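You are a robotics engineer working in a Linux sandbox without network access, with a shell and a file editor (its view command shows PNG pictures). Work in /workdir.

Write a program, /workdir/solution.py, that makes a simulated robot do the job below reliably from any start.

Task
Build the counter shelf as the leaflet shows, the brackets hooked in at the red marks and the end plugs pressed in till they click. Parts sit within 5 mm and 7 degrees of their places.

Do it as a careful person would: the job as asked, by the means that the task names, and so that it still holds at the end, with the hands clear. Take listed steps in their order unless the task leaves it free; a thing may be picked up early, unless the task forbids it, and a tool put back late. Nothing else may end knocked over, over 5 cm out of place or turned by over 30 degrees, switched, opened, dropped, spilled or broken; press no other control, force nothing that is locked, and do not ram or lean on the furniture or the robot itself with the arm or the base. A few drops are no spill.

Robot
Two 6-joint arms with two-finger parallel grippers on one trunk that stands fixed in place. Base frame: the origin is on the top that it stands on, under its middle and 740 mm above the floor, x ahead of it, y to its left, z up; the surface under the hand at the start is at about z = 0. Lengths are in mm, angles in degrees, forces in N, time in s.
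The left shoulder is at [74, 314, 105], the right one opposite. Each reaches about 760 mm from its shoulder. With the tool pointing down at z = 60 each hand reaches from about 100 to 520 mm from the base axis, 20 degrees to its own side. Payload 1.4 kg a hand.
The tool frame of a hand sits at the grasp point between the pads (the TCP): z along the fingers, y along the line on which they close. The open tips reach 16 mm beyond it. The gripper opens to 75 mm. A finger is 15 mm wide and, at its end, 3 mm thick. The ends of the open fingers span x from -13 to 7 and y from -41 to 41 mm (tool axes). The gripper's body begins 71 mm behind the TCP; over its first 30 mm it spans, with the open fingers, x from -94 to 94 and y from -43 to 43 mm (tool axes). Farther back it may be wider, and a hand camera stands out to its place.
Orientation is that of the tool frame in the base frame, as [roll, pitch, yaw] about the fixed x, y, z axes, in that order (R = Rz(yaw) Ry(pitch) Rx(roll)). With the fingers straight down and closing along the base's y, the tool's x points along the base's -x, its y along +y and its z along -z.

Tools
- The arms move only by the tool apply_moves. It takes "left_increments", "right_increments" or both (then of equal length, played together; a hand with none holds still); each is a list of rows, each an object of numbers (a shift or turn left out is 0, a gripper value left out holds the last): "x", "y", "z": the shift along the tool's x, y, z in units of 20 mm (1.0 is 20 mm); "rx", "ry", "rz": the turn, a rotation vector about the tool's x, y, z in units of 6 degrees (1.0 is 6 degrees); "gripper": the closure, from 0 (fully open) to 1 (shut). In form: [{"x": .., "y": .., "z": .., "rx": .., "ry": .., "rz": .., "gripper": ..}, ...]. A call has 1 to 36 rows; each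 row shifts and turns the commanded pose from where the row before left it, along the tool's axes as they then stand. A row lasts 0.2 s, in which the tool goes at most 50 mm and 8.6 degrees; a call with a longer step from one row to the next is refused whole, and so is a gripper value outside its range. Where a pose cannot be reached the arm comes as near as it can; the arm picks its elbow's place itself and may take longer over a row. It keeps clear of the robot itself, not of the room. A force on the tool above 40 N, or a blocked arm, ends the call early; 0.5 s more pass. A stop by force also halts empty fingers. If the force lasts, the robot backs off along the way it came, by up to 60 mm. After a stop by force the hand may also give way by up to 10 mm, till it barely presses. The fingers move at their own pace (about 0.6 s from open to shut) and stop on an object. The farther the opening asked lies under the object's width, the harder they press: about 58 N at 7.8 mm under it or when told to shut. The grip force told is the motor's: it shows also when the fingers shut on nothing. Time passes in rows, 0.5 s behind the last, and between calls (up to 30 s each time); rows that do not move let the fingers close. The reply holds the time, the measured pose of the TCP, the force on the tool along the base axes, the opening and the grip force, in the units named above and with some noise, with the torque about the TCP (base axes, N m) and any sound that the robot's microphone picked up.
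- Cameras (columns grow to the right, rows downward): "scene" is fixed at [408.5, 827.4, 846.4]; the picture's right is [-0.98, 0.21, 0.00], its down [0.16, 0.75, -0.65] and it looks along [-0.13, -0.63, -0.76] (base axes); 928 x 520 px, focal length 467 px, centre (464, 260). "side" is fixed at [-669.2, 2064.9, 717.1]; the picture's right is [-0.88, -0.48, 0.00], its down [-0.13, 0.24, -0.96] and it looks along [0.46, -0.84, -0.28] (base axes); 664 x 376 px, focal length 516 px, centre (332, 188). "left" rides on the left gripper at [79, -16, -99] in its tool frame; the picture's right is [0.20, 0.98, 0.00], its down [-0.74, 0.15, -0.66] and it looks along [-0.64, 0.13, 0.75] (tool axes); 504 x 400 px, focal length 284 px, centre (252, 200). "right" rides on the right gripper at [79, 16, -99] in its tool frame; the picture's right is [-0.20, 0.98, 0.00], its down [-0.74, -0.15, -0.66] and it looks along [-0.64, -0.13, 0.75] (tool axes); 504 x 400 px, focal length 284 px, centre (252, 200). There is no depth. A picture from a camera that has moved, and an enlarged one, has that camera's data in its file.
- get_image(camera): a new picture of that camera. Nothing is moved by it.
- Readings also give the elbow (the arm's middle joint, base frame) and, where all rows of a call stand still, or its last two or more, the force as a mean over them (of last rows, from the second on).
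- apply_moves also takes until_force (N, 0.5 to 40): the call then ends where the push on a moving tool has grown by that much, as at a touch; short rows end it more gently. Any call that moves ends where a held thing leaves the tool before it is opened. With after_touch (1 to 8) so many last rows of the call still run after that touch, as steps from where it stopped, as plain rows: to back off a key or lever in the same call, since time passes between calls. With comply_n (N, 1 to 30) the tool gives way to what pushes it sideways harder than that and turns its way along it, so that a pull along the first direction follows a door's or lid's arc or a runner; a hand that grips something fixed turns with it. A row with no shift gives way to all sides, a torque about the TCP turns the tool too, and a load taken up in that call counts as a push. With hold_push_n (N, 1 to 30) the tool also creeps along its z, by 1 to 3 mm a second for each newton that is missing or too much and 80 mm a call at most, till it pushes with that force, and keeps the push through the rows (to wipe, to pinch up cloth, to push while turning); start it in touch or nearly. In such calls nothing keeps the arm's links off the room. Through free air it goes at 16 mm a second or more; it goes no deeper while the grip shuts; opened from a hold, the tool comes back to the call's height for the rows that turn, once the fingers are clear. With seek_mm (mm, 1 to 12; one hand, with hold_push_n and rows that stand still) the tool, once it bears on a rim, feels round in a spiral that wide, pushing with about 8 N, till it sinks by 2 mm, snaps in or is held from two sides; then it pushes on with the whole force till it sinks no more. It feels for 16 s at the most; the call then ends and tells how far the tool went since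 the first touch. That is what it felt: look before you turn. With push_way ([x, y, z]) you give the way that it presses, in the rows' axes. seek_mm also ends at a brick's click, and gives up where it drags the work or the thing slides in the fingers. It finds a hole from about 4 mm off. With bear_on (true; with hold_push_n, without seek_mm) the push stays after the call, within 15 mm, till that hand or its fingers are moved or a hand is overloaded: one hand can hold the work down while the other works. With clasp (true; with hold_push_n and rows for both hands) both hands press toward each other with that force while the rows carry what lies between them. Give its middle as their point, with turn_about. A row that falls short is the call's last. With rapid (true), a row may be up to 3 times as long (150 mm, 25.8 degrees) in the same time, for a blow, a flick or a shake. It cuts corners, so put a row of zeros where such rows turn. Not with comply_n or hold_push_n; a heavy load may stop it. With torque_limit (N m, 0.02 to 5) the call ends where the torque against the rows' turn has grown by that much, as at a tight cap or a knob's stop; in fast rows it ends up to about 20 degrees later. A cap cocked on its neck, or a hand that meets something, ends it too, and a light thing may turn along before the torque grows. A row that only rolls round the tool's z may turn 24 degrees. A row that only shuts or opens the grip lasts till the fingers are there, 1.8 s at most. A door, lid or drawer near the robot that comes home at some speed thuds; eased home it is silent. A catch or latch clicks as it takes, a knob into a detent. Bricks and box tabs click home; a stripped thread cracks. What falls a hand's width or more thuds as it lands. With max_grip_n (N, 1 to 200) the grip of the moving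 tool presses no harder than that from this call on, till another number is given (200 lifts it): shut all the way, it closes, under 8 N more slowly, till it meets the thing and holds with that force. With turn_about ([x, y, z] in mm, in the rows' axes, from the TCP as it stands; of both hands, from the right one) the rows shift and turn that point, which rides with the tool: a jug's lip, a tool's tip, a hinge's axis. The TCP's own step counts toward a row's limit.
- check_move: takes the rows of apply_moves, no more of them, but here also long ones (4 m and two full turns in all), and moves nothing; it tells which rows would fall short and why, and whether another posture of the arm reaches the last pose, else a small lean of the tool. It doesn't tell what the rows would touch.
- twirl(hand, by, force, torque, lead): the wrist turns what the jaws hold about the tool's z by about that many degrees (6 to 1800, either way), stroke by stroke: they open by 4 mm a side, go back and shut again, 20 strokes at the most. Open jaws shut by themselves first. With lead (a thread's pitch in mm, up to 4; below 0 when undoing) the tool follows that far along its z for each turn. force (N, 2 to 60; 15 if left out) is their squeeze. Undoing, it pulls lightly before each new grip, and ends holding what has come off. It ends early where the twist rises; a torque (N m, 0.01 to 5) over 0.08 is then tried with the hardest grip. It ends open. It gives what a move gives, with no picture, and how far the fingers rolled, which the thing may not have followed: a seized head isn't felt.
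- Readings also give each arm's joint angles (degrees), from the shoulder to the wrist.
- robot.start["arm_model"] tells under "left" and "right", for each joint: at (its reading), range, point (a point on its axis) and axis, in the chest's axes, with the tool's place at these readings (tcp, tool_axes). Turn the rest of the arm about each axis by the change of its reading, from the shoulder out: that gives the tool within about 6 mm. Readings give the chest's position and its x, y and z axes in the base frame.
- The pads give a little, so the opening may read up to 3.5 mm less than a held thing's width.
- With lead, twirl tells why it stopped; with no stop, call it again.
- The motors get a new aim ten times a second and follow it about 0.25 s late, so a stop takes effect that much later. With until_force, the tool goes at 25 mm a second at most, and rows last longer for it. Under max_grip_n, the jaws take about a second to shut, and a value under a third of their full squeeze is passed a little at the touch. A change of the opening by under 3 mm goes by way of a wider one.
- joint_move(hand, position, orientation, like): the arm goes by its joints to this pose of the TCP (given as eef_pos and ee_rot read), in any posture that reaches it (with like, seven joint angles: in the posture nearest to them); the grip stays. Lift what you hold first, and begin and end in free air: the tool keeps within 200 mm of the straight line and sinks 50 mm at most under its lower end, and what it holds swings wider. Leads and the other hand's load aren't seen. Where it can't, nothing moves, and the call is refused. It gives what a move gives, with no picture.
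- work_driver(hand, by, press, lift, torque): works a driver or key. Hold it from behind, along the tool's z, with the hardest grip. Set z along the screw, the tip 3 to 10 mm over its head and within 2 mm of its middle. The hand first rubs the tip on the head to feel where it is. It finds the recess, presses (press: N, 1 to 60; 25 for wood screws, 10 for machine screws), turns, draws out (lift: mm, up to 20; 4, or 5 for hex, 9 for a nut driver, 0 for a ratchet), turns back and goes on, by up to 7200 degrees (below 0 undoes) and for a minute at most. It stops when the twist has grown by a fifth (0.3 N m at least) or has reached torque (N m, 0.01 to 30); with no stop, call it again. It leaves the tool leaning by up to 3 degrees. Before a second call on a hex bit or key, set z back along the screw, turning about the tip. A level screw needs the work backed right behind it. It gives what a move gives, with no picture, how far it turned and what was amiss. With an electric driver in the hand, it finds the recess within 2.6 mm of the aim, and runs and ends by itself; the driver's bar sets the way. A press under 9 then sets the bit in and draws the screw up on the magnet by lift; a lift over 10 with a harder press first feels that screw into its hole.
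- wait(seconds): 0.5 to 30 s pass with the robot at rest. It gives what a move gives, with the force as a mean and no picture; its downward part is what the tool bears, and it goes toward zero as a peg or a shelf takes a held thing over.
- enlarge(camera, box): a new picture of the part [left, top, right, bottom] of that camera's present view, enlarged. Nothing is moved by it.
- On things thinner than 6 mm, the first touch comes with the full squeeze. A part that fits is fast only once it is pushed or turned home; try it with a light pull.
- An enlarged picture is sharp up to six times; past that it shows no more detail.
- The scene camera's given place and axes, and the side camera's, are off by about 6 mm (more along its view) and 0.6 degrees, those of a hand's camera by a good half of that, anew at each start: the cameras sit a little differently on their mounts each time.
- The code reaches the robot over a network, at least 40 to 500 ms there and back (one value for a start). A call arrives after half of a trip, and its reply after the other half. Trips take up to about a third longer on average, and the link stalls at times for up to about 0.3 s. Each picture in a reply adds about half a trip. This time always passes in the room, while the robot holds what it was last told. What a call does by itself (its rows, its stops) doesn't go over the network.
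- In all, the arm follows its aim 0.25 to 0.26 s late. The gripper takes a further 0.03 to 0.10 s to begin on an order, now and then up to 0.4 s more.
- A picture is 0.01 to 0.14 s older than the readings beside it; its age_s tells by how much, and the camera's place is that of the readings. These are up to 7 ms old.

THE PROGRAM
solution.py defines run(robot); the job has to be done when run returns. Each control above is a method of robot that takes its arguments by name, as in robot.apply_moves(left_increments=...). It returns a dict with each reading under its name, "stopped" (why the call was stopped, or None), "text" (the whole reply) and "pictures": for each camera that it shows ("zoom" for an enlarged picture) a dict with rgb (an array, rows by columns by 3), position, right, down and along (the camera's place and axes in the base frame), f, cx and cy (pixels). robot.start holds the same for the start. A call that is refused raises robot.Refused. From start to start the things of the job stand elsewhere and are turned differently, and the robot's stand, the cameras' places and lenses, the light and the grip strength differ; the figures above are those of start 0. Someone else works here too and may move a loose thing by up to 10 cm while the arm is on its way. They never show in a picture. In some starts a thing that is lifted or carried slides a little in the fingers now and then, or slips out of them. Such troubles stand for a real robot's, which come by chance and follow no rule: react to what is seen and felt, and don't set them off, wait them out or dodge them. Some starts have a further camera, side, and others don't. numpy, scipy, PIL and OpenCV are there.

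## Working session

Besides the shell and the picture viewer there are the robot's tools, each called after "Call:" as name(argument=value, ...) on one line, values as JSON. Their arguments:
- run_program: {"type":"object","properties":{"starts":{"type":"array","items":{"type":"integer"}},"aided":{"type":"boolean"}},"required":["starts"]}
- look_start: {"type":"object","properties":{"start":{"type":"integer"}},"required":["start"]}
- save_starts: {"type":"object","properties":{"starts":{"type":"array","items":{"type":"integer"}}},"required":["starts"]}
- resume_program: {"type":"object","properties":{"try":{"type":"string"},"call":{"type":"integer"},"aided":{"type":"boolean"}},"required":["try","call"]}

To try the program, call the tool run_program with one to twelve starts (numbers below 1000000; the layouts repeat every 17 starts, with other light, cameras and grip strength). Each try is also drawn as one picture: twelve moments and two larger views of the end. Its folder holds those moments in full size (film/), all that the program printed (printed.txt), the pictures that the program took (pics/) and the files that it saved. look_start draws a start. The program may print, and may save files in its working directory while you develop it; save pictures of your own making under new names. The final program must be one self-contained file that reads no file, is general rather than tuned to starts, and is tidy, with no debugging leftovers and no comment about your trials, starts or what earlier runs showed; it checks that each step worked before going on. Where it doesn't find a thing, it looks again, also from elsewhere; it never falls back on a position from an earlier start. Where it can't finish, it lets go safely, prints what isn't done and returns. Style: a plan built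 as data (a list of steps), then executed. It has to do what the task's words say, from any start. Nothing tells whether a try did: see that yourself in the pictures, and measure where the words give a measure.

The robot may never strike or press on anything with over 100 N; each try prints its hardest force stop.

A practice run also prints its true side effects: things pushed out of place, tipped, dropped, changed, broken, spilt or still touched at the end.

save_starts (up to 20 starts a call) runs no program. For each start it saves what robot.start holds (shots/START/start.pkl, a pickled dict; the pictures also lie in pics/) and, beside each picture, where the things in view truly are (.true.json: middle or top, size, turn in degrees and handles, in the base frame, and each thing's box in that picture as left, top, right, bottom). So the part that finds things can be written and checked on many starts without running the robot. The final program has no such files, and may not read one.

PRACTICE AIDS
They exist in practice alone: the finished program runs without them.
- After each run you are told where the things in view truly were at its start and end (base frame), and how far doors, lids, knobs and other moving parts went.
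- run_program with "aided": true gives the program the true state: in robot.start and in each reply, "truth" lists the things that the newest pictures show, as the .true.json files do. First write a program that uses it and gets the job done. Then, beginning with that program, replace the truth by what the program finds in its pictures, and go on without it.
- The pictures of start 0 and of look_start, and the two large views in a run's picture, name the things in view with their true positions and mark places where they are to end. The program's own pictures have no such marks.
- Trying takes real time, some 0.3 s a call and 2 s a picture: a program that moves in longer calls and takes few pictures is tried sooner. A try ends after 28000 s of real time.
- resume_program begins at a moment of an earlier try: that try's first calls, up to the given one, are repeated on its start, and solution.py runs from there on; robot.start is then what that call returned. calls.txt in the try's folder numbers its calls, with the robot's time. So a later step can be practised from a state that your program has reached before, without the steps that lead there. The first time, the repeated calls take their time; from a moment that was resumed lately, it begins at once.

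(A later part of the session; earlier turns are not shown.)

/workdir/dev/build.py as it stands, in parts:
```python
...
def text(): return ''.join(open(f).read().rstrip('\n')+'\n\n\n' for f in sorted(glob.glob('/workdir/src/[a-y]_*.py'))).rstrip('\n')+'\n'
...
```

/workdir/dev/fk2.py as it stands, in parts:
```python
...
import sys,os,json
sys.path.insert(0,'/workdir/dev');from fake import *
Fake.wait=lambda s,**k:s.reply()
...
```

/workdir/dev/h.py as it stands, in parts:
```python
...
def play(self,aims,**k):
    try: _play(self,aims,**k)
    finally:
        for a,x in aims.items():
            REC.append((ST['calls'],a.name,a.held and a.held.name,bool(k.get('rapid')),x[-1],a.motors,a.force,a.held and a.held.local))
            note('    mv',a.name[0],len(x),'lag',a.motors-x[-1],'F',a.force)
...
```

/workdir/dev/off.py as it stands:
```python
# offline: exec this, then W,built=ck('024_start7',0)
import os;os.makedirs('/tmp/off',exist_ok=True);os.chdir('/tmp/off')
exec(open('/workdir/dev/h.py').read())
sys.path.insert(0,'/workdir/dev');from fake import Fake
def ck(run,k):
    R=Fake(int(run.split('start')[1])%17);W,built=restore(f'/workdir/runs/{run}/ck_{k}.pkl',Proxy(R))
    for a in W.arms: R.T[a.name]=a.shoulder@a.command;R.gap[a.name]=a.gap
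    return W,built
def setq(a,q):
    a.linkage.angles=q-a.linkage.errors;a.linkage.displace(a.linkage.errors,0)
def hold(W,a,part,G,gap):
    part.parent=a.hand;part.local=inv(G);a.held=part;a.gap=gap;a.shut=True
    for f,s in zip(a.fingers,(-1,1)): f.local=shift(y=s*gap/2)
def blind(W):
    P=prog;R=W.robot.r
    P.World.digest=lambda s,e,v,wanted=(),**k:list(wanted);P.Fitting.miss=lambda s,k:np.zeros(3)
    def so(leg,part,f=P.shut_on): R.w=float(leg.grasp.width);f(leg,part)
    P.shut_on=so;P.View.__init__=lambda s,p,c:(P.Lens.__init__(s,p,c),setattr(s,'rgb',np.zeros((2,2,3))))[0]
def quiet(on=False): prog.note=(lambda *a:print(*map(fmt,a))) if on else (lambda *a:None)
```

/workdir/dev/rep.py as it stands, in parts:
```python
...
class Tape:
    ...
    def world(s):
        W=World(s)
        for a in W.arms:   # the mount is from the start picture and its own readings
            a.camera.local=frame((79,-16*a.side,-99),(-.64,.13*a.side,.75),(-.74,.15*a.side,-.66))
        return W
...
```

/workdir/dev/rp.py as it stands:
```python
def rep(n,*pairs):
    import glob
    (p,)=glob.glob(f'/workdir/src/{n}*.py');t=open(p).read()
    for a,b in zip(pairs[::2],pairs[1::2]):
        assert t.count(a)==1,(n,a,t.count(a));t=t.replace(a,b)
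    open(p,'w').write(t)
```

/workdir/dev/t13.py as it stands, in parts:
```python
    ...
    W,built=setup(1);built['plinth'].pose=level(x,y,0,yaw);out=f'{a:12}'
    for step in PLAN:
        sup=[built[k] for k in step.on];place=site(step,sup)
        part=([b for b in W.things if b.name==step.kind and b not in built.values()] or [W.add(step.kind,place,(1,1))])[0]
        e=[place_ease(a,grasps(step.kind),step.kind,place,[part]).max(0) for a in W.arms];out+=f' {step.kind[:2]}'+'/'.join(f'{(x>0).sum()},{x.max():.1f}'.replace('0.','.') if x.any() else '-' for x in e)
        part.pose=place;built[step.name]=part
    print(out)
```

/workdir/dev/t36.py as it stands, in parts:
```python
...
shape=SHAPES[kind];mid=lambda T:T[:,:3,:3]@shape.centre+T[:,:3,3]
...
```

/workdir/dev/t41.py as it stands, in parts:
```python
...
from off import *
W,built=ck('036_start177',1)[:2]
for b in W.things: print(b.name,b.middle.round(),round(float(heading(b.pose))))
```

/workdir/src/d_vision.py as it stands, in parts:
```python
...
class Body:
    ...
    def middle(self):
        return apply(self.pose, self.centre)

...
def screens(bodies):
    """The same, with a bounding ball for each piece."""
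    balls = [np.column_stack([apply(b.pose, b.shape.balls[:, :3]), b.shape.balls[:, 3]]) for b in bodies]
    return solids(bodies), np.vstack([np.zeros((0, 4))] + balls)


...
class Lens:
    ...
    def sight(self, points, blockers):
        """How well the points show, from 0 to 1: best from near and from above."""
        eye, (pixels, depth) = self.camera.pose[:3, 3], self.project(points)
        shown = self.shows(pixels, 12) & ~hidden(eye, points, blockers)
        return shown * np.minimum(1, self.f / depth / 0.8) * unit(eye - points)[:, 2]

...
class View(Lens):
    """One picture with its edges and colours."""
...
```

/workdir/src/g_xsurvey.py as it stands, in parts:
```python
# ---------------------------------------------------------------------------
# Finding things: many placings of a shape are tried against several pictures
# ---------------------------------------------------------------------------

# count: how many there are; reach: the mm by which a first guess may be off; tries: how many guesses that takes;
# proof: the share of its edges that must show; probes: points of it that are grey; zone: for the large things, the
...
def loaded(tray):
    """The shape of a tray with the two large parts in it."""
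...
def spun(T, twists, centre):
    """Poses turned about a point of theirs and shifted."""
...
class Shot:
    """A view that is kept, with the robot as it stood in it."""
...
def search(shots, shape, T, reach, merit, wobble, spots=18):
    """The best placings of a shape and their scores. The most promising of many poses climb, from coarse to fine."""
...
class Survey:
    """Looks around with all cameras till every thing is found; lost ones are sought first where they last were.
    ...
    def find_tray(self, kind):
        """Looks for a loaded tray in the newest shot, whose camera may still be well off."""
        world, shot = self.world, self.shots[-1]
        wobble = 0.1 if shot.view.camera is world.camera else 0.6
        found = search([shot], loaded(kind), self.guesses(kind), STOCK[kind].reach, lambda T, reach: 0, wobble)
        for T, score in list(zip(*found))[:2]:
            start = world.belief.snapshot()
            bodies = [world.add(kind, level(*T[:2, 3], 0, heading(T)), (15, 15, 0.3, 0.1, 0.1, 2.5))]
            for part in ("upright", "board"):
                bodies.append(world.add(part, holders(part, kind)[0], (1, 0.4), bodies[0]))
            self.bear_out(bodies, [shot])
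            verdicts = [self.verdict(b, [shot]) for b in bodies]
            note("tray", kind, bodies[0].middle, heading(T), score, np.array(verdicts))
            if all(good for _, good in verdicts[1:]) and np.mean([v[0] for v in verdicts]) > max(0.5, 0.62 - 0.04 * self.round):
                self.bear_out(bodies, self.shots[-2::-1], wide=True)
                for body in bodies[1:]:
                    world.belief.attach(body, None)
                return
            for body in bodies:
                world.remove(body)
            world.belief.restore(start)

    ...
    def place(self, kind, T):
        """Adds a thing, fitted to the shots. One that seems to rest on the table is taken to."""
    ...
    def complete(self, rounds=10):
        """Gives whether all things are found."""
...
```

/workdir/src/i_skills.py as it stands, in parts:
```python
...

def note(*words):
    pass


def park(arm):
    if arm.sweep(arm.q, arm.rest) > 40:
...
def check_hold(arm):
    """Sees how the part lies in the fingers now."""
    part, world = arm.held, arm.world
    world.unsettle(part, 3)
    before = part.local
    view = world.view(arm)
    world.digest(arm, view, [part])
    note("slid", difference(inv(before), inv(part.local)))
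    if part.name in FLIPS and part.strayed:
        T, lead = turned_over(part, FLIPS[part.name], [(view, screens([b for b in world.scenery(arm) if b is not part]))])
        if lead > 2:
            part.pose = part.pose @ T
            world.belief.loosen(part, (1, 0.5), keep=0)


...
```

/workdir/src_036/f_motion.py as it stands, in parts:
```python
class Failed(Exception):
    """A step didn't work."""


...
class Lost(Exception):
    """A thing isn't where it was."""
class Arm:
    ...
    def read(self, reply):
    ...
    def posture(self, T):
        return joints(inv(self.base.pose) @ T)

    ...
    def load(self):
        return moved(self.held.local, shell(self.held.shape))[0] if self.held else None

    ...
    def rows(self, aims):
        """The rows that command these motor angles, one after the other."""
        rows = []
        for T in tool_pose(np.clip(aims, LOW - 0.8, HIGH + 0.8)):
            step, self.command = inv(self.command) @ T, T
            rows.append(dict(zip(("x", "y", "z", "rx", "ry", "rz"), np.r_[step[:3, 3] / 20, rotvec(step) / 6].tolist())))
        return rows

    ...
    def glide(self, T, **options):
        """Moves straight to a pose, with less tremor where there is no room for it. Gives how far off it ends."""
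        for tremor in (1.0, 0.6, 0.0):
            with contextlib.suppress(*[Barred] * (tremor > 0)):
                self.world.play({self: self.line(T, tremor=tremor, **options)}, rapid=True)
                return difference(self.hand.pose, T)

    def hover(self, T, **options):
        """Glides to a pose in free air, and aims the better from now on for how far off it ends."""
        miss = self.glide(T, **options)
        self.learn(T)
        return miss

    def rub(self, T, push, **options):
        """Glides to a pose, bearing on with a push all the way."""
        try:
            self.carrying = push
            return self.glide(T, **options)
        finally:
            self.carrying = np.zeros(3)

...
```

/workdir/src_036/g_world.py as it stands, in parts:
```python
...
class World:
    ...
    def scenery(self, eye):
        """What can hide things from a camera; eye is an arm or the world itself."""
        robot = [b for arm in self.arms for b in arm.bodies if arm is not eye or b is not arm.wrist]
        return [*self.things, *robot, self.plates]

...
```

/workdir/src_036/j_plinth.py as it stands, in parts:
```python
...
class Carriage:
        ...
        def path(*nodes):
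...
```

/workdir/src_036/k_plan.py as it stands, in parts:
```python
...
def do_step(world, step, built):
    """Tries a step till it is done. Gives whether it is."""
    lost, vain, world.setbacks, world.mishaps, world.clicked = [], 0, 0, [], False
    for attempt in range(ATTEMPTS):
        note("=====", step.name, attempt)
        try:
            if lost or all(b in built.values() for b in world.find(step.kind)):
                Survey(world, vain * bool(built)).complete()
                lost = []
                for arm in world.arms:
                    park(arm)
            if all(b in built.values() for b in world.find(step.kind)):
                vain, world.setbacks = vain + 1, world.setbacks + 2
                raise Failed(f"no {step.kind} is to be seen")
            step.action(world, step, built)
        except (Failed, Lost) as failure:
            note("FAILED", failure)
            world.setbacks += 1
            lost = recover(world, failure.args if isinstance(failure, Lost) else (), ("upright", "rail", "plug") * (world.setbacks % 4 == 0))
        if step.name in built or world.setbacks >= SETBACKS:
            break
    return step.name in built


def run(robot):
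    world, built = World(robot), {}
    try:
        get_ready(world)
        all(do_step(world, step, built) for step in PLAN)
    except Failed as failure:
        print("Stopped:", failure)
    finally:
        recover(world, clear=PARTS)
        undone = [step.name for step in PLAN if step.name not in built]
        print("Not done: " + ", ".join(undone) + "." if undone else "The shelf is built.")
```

```bash
cd /workdir && grep -n '#\|"""' src/b_shapes.py src/d_vision.py src/e_arm.py | cut -d: -f3- | grep -v -- '------' | cut -c1-170; sed -n 1,229p src/g_xsurvey.py | grep '#\|"""' | grep -v -- '------' | cut -c1-170; sed -n 285,300p src/d_vision.py
```

```text
# Shapes: unions of convex pieces, with their edges and colours
    """A box from its three ranges; a single number is a half width."""
    """The convex piece through rectangles (x, y, height)."""
    """The convex piece with this outline in y and z, over a range of x."""
    """The outline of a rectangle; one of its three ranges is (v, v)."""
    """The faces of a convex piece, and further planes that touch it along its sharpest edges."""
    """pieces: (corners, colour, bevel); marks: (outline, normal, colour inside or None)."""
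        """How far the points lie outside; never more than the true distance."""
# Seeing: the edges of the shapes are fitted to the edges in the pictures
    """A frame, with or without a shape, placed in its parent's frame."""
        self.origin, self.anchor = self.middle, None    # where it was first seen, and its pose on last leaving a hand
        self.strayed = False                            # whether it has had to be found anew
    """The planes of all pieces of these bodies, in the base frame."""
    """The same, with a bounding ball for each piece."""
    """For each point, how far from the eye the first screen lies on the way to it."""
    """How a camera, which is a body, maps the room to a picture."""
        """The pixels and depths of points of the base frame."""
        """How well the points show, from 0 to 1: best from near and from above."""
        """How the pixels of points move with a screw (points x 2 x 6)."""
    """One picture with its edges and colours."""
        """Which pixels may show an edge of something new."""
        """Sets aside the edges that an outline accounts for."""
        """For each of the four colours, how well each pixel agrees with it (0 to 255)."""
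        """For each edge direction, each pixel's distance from an edge of that direction, in thirds of a pixel."""
        """The maps' values at the pixels, and which of these lie in the picture."""
        """For many placings: how near edge points lie to edges of their direction, and face points to their colour."""
        """The offsets and strengths of the edges that cross short lines along the normals."""
    """The edge points and face points of a body that a view should show."""
        self.trust = 1 / (1 + self.weight @ (depth[self.index] / FAR) ** 2)    # far off, many edges share their errors
        self.scale = float(np.median(scale)) if len(scale) else 1.0            # pixels to the mm
        """The edge points in the base frame, their pixels, normals there, and spreads in pixels."""
        """Each point's offset to its likeliest edges, and how sure that is."""
        """The information on the body's screw against the camera, and the pull of the edges (None: as expected)."""
        """How well the face points agree with a colour."""
    """In some views, each with its screens: how much more of a body's edges and red marks is there than by chance, and how much shows."""
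    """Which of some turns about its own axes best fits a body to some views, and by what lead."""
    """The share of the outlines that lies on edges, lessened where the colours are wrong."""
    """The joint uncertainty of all bodies. Each has six freedoms, in mm and degrees."""
        """Adds doubt along a frame's axes (else the body's), after keeping a share of the old doubt."""
        """How a body moves against a base body, or the room, with all the freedoms."""
        """The largest spread (mm) of a body's corners, or of some points, against a base body."""
        """The largest spread of a body's points against a base body, along each of the body's axes."""
        """Moves the bodies till the outlines lie on their edges. Gives the state and how unlikely it was."""
        """The best few distinct states from a search, coarse to fine, through what is still in doubt.
        """
        """Fits the bodies to a view. Gives the outlines of those that it bears out; the others play no part."""
# The arms: kinematics and bulk
FLEX = np.array([0, 0.05, 0.06, 0.44, 0.66, 0])                 # degrees per N m, not read by the motors
BACKLASH = np.array([0.2, 0.08, 0.02, 0.07, 0.11, 0.08])        # degrees
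FRICTION = np.array([0.45, 0.6, 0.4, 1.2, 1.2, 1.1])            # degrees by which a joint trails its aim
DRAG = np.array([0, 0.11, 0.13, 0, 0, 0])                       # more of it, per N m that the joint bears
DROOP = np.array([0, 0.05, 0.02, 0.2, 0, 0])                    # degrees per N m by which a motor rests below its aim
GIVE = np.degrees(1 / np.array([80, 80, 80, 10, 10, 10.0]))     # degrees per N m by which a motor yields
    """The frames of the six links and of the tool, from the shoulder (postures x 7 x 4 x 4)."""
    """The joint angles for tool poses; NaN where a pose is out of reach."""
    """How far the joints are from their nearest limit."""
    """The screw of a degree of each joint (6 x 6)."""
    """The joint torques (N m) of a force (N) at a point."""
    """The joint torques of the arm's own weight."""
    """By how much each joint trails its aim in a posture."""
    """The joints of an arm. Its six freedoms are the errors of their angles."""
    """The arm's bulk: (link, one end, other end, radius); link 6 is the tool."""
    """The finger on the side s of the tool's y, from (range of x, thickness, z); its pad lies at y = 0."""
FEET = Shape([(box((18, 102), (y - 106, y + 106), (0, 62)), GREY, 0) for y in (-300, 300)])    # the robot keeps its hands out
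    """Some of the points, about this far apart; the first ones are preferred."""
    """Balls (x, y, z, radius) in groups of near neighbours (groups x GROUP x 4)."""
    """Groups of points all over a shape."""
    """Balls under poses (poses x ... x 4)."""
    """For each pose, how far groups of balls that ride on it stay from the solids, up to enough."""
# Finding things: many placings of a shape are tried against several pictures
# count: how many there are; reach: the mm by which a first guess may be off; tries: how many guesses that takes;
# proof: the share of its edges that must show; probes: points of it that are grey; zone: for the large things, the
# least and the most of x, y and yaw
    """Where a tray's holders would keep the parts of a kind."""
    """The shape of a tray with the two large parts in it."""
    """The poses in which a part can lie on a level surface, its middle over the origin."""
    """Points all over a shape and within it."""
    """Poses turned about a point of theirs and shifted."""
    """Lets a shape come to rest on some bodies from each of many poses: it rocks till its middle gets no lower."""
    """A view that is kept, with the robot as it stood in it."""
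        """The depth at which a body stands in each part of the picture."""
        """Takes note of what is known to stand in the picture."""
        """For points in the camera's frame (3 x ...): their places in the picture's maps, and which of them show."""
        """How well points agree with a colour, and which of them show."""
        """For each pose of a shape: how much of it shows, and how much of that lies on edges and has its colour."""
    """By how much poses of a shape agree with the shots, beyond chance."""
    """The best poses that differ by some mm, with no more than a crowd of them in one spot."""
    """The turns of a shape that leave it looking much the same."""
    """The best placings of a shape and their scores. The most promising of many poses climb, from coarse to fine."""
    """Looks around with all cameras till every thing is found; lost ones are sought first where they last were.
    """
    total = np.zeros(2)
    for outline in (Outline(view, body, hiding, 2000) for view, hiding in views):
        if len(outline.point):
            outline.collect(5)
            red = (outline.tints(RED) - 0.3) @ (outline.colour == RED)
            total += outline.weight @ (outline.match(0.7)[3] - 0.4) + red, outline.weight.sum()
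    return total


def turned_over(body, turns, views):
    """Which of some turns about its own axes best fits a body to some views, and by what lead."""
    totals = [tally(Body(body.name, body.shape, body.pose @ T), views)[0] for T in turns]
    note("turns", np.array(totals))
    return turns[np.argmax(totals)], max(totals) - max(totals[0], 0)
```

```bash
cd /workdir && export OMP_NUM_THREADS=1 && sed -n 225,231p src/g_xsurvey.py && python3 - <<'E'
import sys;sys.path.insert(0,'/workdir/dev')
from rp import rep
rep('f_mo','''    """A thing isn't where it was."""
''','''    """A thing isn't where it was."""

    def __str__(self):
        return f"the {self.args[0].name} isn't where it was"


MISHAPS = (Failed, Lost, ValueError)    # the last: a fit or a search that has no solution
''')
rep('k_pl','''                Survey(world, vain * bool(built)).complete()
''','''                if not Survey(world, vain * bool(built)).complete() and not built:
                    Survey(world, 0).complete()    # the plinth must not come down on a part that was overlooked
''','''        except (Failed, Lost) as failure:
            note("FAILED", failure)
''','''        except MISHAPS as failure:
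            note("FAILED", failure)
''','''        except Failed:
            pass
        except Lost as loss:
            lost.extend(loss.args)
''','''        except MISHAPS as failure:
            lost.extend(failure.args if isinstance(failure, Lost) else ())
''','''    except Failed as failure:
        print("Stopped:", failure)''','''    except MISHAPS as failure:
        print("Stopped:", failure)''')
E
cat > dev/final.py <<'E'
# builds the tidy single file from src
import ast,re,sys
sys.path.insert(0,'/workdir/dev');from build import text
t=text()
def sub(a,b,n=1):
    global t
    assert t.count(a)==n,(a,t.count(a));t=t.replace(a,b)
sub('def note(*words):\n    pass\n\n\n','')
sub('            note("FAILED", failure)\n','            print(f"{step.name.capitalize()}, setback: {str(failure)[:100]}")\n')
out=[]
for line in t.split('\n'):
    if line.strip().startswith('note('):
        call=ast.parse(line.strip()).body[0].value
        keep=[ast.get_source_segment(line.strip(),a) for a in call.args if isinstance(a,ast.Call) and getattr(a.func,'attr','') in('glide','rub','hover')]
        out+=[line[:len(line)-len(line.lstrip())]+k for k in keep]
    else: out.append(line)
t='\n'.join(out)
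sub('    before = part.local\n','')
sub('        for T, score in list(zip(*found))[:2]:','        for T in found[:2]:')
sub('        found = search([shot], loaded(kind)','        found, _ = search([shot], loaded(kind)')
sub('            return self.glide(T, **options)\n        finally:','            self.glide(T, **options)\n        finally:')
sub('    for attempt in range(ATTEMPTS):\n','    for _ in range(ATTEMPTS):\n')
sub('''    return step.name in built


def run''','''    return step.name in built


def run''')
sub('''        all(do_step(world, step, built) for step in PLAN)
''','''        for step in PLAN:
            if not do_step(world, step, built):
                break
            print(f"{step.name.capitalize()}: done.")
''')
sub('class Failed(Exception):','''# ---------------------------------------------------------------------------
# Moving an arm
# ---------------------------------------------------------------------------

class Failed(Exception):''') if '# Moving an arm' not in t else None
t='''"""Builds the counter shelf with two arms.

The kit, the trays and the arms are modelled as convex shapes, whose poses are kept up to date by fitting their edges to
the cameras' pictures. The job is the list of steps in PLAN, at the end of this file. Each step chooses a part and a hold,
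fetches the part, lines it up by sight, puts it in and looks whether it sits in its place. A part that slips or has
been moved is sought again, and the step starts afresh.
"""

'''+t
open('/workdir/dev/final_solution.py','w').write(t)
# unused names
tree=ast.parse(t);loads=[n.id for n in ast.walk(tree) if isinstance(n,ast.Name) and isinstance(n.ctx,ast.Load)]
attrs=[n.attr for n in ast.walk(tree) if isinstance(n,ast.Attribute) and isinstance(n.ctx,ast.Load)]
for n in ast.walk(tree):
    if isinstance(n,(ast.FunctionDef,ast.ClassDef)) and n.name not in loads+attrs and not n.name.startswith('__'): print('unused def',n.name)
    if isinstance(n,ast.alias) and (n.asname or n.name) not in loads: print('unused import',n.name)
    if isinstance(n,ast.Attribute) and isinstance(n.ctx,ast.Store) and n.attr not in attrs: print('unused attr',n.attr)
    if isinstance(n,ast.FunctionDef):
        l={m.id for m in ast.walk(n) if isinstance(m,ast.Name) and isinstance(m.ctx,ast.Load)}
        s={m.id for m in ast.walk(n) if isinstance(m,ast.Name) and isinstance(m.ctx,ast.Store)}|{a.arg for a in n.args.args}
        if s-l-{'_','self'}: print('unused local',n.name,s-l-{'_','self'})
for n in tree.body:
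    if isinstance(n,ast.Assign):
        for m in ast.walk(n.targets[0]):
            if isinstance(m,ast.Name) and m.id not in loads: print('unused const',m.id)
print('note' in t, len(t.split('\n')), max(map(len,t.split('\n'))))
E
python3 dev/final.py; cat dev/fk2.py; grep -n "print(\|open(" dev/final_solution.py
```

```text
    After each one that was in vain it seeks farther afield, and every second time it goes over the dark places with
    enlarged pictures, as a small dark part hardly shows there otherwise.
    """

    def __init__(self, world, vain=0):
        self.world, self.lost, self.shots, self.hunches, self.checked = world, world.lost, [], [], []
        self.closely, self.reach, self.dark = vain % 2, 1.4 ** vain, 1.0
unused attr edge
True 3306 158
# offline run of the whole plan with truth instead of the survey, no vision
import sys,os,json
sys.path.insert(0,'/workdir/dev');from fake import *
Fake.wait=lambda s,**k:s.reply()
n=int(sys.argv[1]);os.makedirs(f'/tmp/start{n}',exist_ok=True);os.chdir(f'/tmp/start{n}');open('log.txt','w')
g={};exec(open('/workdir/dev/h.py').read(),g);R=Fake(n%17);P=g['prog'];np=P.np
P.World.digest=lambda s,e,v,wanted=(),**k:list(wanted);P.World.find_fingers=lambda s,a:True;P.Fitting.miss=(lambda f:lambda s,k:f(s,k) if k is None else np.zeros(3))(P.Fitting.miss);P.is_seated=(lambda f:lambda p,T:f(p,T) or P.norm(p.pose[:3,3]-T[:3,3])<25)(P.is_seated);P.Fitting.press=(lambda f:lambda s:f(s) or True)(P.Fitting.press)
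def so(leg,part,f=P.shut_on): R.w=float(leg.grasp.width);f(leg,part)
P.shut_on=so;P.View.__init__=lambda s,p,c:(P.Lens.__init__(s,p,c),setattr(s,'rgb',np.zeros((2,2,3))))[0]
def complete(S):
    W=S.world
    if W.things:
        for b in list(S.lost): S.adopt(W.add(b.name,b.pose,(2,2)))
        return
    if len(sys.argv)>2: W0,_=g['restore'](f'/workdir/runs/{sys.argv[2]}/ck_s.pkl',None);bodies=W0.things
    else: bodies=g['truth_bodies'](json.load(open(f'/workdir/shots/truth{n%17}.json')))
    for b in bodies: W.add(b.name,b.pose,(1,.3))
    c=np.mean([b.middle for b in W.things if 'tray' in b.name],0);W.furnish(c[0]+255)
    if not W.find('leaflet'): W.add('leaflet',P.level(c[0]+130,c[1],0,-90),(1,1))
P.Survey.complete=complete;P.refit_plug=lambda a:None
g['run'](R);print('time',R.t)
3284:            print(f"{step.name.capitalize()}, setback: {str(failure)[:100]}")
3299:            print(f"{step.name.capitalize()}: done.")
3301:        print("Stopped:", failure)
3305:        print("Not done: " + ", ".join(undone) + "." if undone else "The shelf is built.")
```

```bash
cd /workdir && export OMP_NUM_THREADS=1 && grep -n "note\|\.edge\b" dev/final_solution.py | cut -c1-200; sed -i 's/Survey(world, 0).complete() /Survey(world).complete() /' src/k_plan.py; awk 'length>150' dev/final_solution.py | cut -c1-60 | wc -l; grep -n -i "start[0-9]\|trial runs\|layout\|practice\|truth" dev/final_solution.py; time python3 dev/fk2.py 2 | tail -3
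```

```text
215:        self.bevel, self.edge, self.length = rows[:, 12], rows[:, 14].astype(int), rows[:, 15]
1718:        self.view, self.noted = view, []
1740:        """Takes note of what is known to stand in the picture."""
1741:        for body in [b for b in self.robot + things if b not in self.noted]:
1745:            self.noted.append(body)
2
The shelf is built.
time 1340.4000000000008
real	0m35.008s
user	0m33.428s
sys	0m1.095s
```

```bash
cd /workdir && export OMP_NUM_THREADS=1 && sed -n 192,218p dev/final_solution.py; awk 'length>150' dev/final_solution.py; grep -n "rows\[:, 1[3-5]\]" dev/final_solution.py | cut -c1-140
```

```text
        edges = []
        for (corners, _, bevel), hull in zip(pieces, hulls):
            for face, others in enumerate(hull.neighbors):
                for corner, other in enumerate(others):
                    n1, n2 = hull.equations[[face, other], :3]
                    if face < other and n1 @ n2 < 0.999:
                        a, b = corners[np.delete(hull.simplices[face], corner)]
                        edges.append((a, b, n1, n2, bevel, False))
        for outline, normal, _ in marks:
            edges += [(a, b, unit(normal), unit(normal), 0, True) for a, b in zip(outline, np.roll(outline, 1, 0))]
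        rows = []
        for number, (a, b, n1, n2, bevel, marked) in enumerate(edges):
            length = norm(b - a)
            count = max(1, int((length - 2 * bevel) / SPACING))
            at = (bevel + (np.arange(count) + 0.5) / count * (length - 2 * bevel)) / length
            same = [*unit(b - a), *n1, *n2, bevel, marked, number, length]
            rows.append(np.column_stack([a + at[:, None] * (b - a), np.tile(same, (count, 1))]))
        rows = np.vstack(rows)
        point, way, n1 = rows[:, :3], rows[:, 3:6], rows[:, 6:9]
        inside = sum(self.depth(point + 0.12 * (np.cos(a) * n1 + np.sin(a) * np.cross(way, n1))) < 0
                     for a in (np.arange(24) + 0.5) * np.pi / 12)
        rows = rows[(rows[:, 13] > 0) | ((inside != 12) & (inside < 23))]
        self.point, self.way, self.n1, self.n2 = (rows[:, k:k + 3] for k in (0, 3, 6, 9))
        self.bevel, self.edge, self.length = rows[:, 12], rows[:, 14].astype(int), rows[:, 15]

    def _sample_faces(self, pieces, hulls, marks):
        random = np.random.default_rng(0)
            T[own] = spun(spun(np.tile(anchor, (len(rolls), 1, 1)), rolls, shape.centre), RANDOM.normal(0, (0, 0, 0, 0, 0, 18), rolls.shape), shape.centre)
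            world.play({arm: arm.led([arm.aim(q, arm.carrying) for q in arm.posture(path[path[:, 2, 3] > 14] @ grasp.pose)]) for arm, grasp in holds.items()})
213:        rows = rows[(rows[:, 13] > 0) | ((inside != 12) & (inside < 23))]
215:        self.bevel, self.edge, self.length = rows[:, 12], rows[:, 14].astype(int), rows[:, 15]
```

```bash
cd /workdir && export OMP_NUM_THREADS=1 && python3 - <<'E'
import sys;sys.path.insert(0,'/workdir/dev')
from rp import rep
rep('b_sh','for number, (a, b, n1, n2, bevel, marked) in enumerate(edges):','for a, b, n1, n2, bevel, marked in edges:','bevel, marked, number, length]','bevel, marked, length]',
'self.bevel, self.edge, self.length = rows[:, 12], rows[:, 14].astype(int), rows[:, 15]','self.bevel, self.length = rows[:, 12], rows[:, 14]')
rep('g_xs','''            T[own] = spun(spun(np.tile(anchor, (len(rolls), 1, 1)), rolls, shape.centre), RANDOM.normal(0, (0, 0, 0, 0, 0, 18), rolls.shape), shape.centre)
''','''            rolled = spun(np.tile(anchor, (len(rolls), 1, 1)), rolls, shape.centre)
            T[own] = spun(rolled, RANDOM.normal(0, (0, 0, 0, 0, 0, 18), rolls.shape), shape.centre)
''')
rep('j_pl','''            world.play({arm: arm.led([arm.aim(q, arm.carrying) for q in arm.posture(path[path[:, 2, 3] > 14] @ grasp.pose)]) for arm, grasp in holds.items()})
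''','''            aloft = path[path[:, 2, 3] > 14]
            world.play({arm: arm.led([arm.aim(q, arm.carrying) for q in arm.posture(aloft @ grasp.pose)]) for arm, grasp in holds.items()})
''')
E
grep -n "\.edge\b\|getattr" src/*.py | cut -c1-160; python3 dev/final.py; sed "s#open('/workdir/dev/h.py').read()#open('/workdir/dev/h.py').read().replace(\"'/workdir/src/[a-y]_*.py'\",\"'/workdir/dev/final_solution.py'\")#" dev/fk2.py > dev/fk3.py; (python3 dev/fk3.py 5 > /tmp/a.txt 2>&1 &) ; python3 dev/fk3.py 2 | tail -16; sleep 15; tail -4 /tmp/a.txt; cat dev/t36.py | head -30
```

```text
src/g_world.py:78:            reply = getattr(self.robot, name)(**arguments)
True 3308 150
Plinth: done.
Left upright: done.
Right upright: done.
Lower left bracket: done.
Lower right bracket: done.
Lower board: done.
Lower rail: done.
Upper left bracket: done.
Upper right bracket: done.
Upper board: done.
Upper rail: done.
Left plug: done.
Right plug: done.
The shelf is built.
time 1340.4000000000008
# offline survey from saved pictures: t36.py run ck first last kind x y z(true) ax ay az(anchor)
exec(open('/workdir/dev/off.py').read())
run,k,lo,hi,kind=sys.argv[1],int(sys.argv[2]),int(sys.argv[3]),int(sys.argv[4]),sys.argv[5];true,anchor=np.array(sys.argv[6:9],float),np.array(sys.argv[9:12],float)
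W,built=ck(run,k);quiet()
b=[b for b in W.find(kind) if b not in built.values()][-1];W.remove(b);b.anchor=shift(*anchor);b.pose=b.anchor;W.lost=[b]
S=Survey(W);S.round=3
for n in range(lo,hi+1):
    f=f'/workdir/runs/{run}/o/{n:03}';d=pickle.load(open(f+'.pkl','rb'));cam=Body('c',None,d['C']);W.belief.loosen(cam,(.3,.05))
    v=View(dict(rgb=cv2.imread(f+'r.jpg')[:,:,::-1],f=d['f'],cx=d['c'][0]+.5,cy=d['c'][1]+.5),cam)
    S.covered+=v.sight(S.points,screens(W.things));S.shots.append(Shot(v,[]))
shape=SHAPES[kind];mid=lambda T:T[:,:3,:3]@shape.centre+T[:,:3,3]
if os.environ.get("D"): exec(os.environ["D"])
G=S.guesses(kind);d=norm(mid(G)-true);print('guesses',len(G),'near',(d<25).sum(),(d<10).sum(),'tint',S.tinted(true[None],GREY),'bare',S.bareness(true[None]))
quiet(True);S.find(kind);print(S.missing(),[b.middle for b in W.find(kind)])
```

```bash
cd /workdir && export OMP_NUM_THREADS=1 && cat > dev/t43.py <<'E'
exec(open('/workdir/dev/off.py').read().replace("open('/workdir/dev/h.py').read()","open('/workdir/dev/h.py').read().replace(\"'/workdir/src/[a-y]_*.py'\",\"'/workdir/dev/final_solution.py'\")"))
run='036_start177';W,built=ck(run,0);S=Survey(W)
f=f'/workdir/runs/{run}/o/001';d=pickle.load(open(f+'.pkl','rb'))
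v=View(dict(rgb=cv2.imread(f+'r.jpg')[:,:,::-1],f=d['f'],cx=d['c'][0]+.5,cy=d['c'][1]+.5),W.camera)
S.covered+=v.sight(S.points,screens(W.things));S.shots.append(Shot(v,[b for b in W.scenery(W)]))
for k in TRAYS: S.find_tray(k)
print([(b.name,b.middle.round()) for b in W.things]); print(str(Lost(W.things[0])))
E
python3 dev/t43.py; sleep 30; tail -3 /tmp/a.txt
```

```text
[('left tray', array([381., 406.,  21.])), ('upright', array([381., 328.,  28.])), ('board', array([381., 487.,  56.]))]
the left tray isn't where it was
Right plug: done.
The shelf is built.
time 1531.7000000000023
```

```bash
cd /workdir && cp -r src src_037 && cp solution.py dev/solution_036.py && cp dev/final_solution.py solution.py && python3 -c "import solution; print(solution.run)"
```

```text
<function run at 0x7f78ae2d2a20>
```

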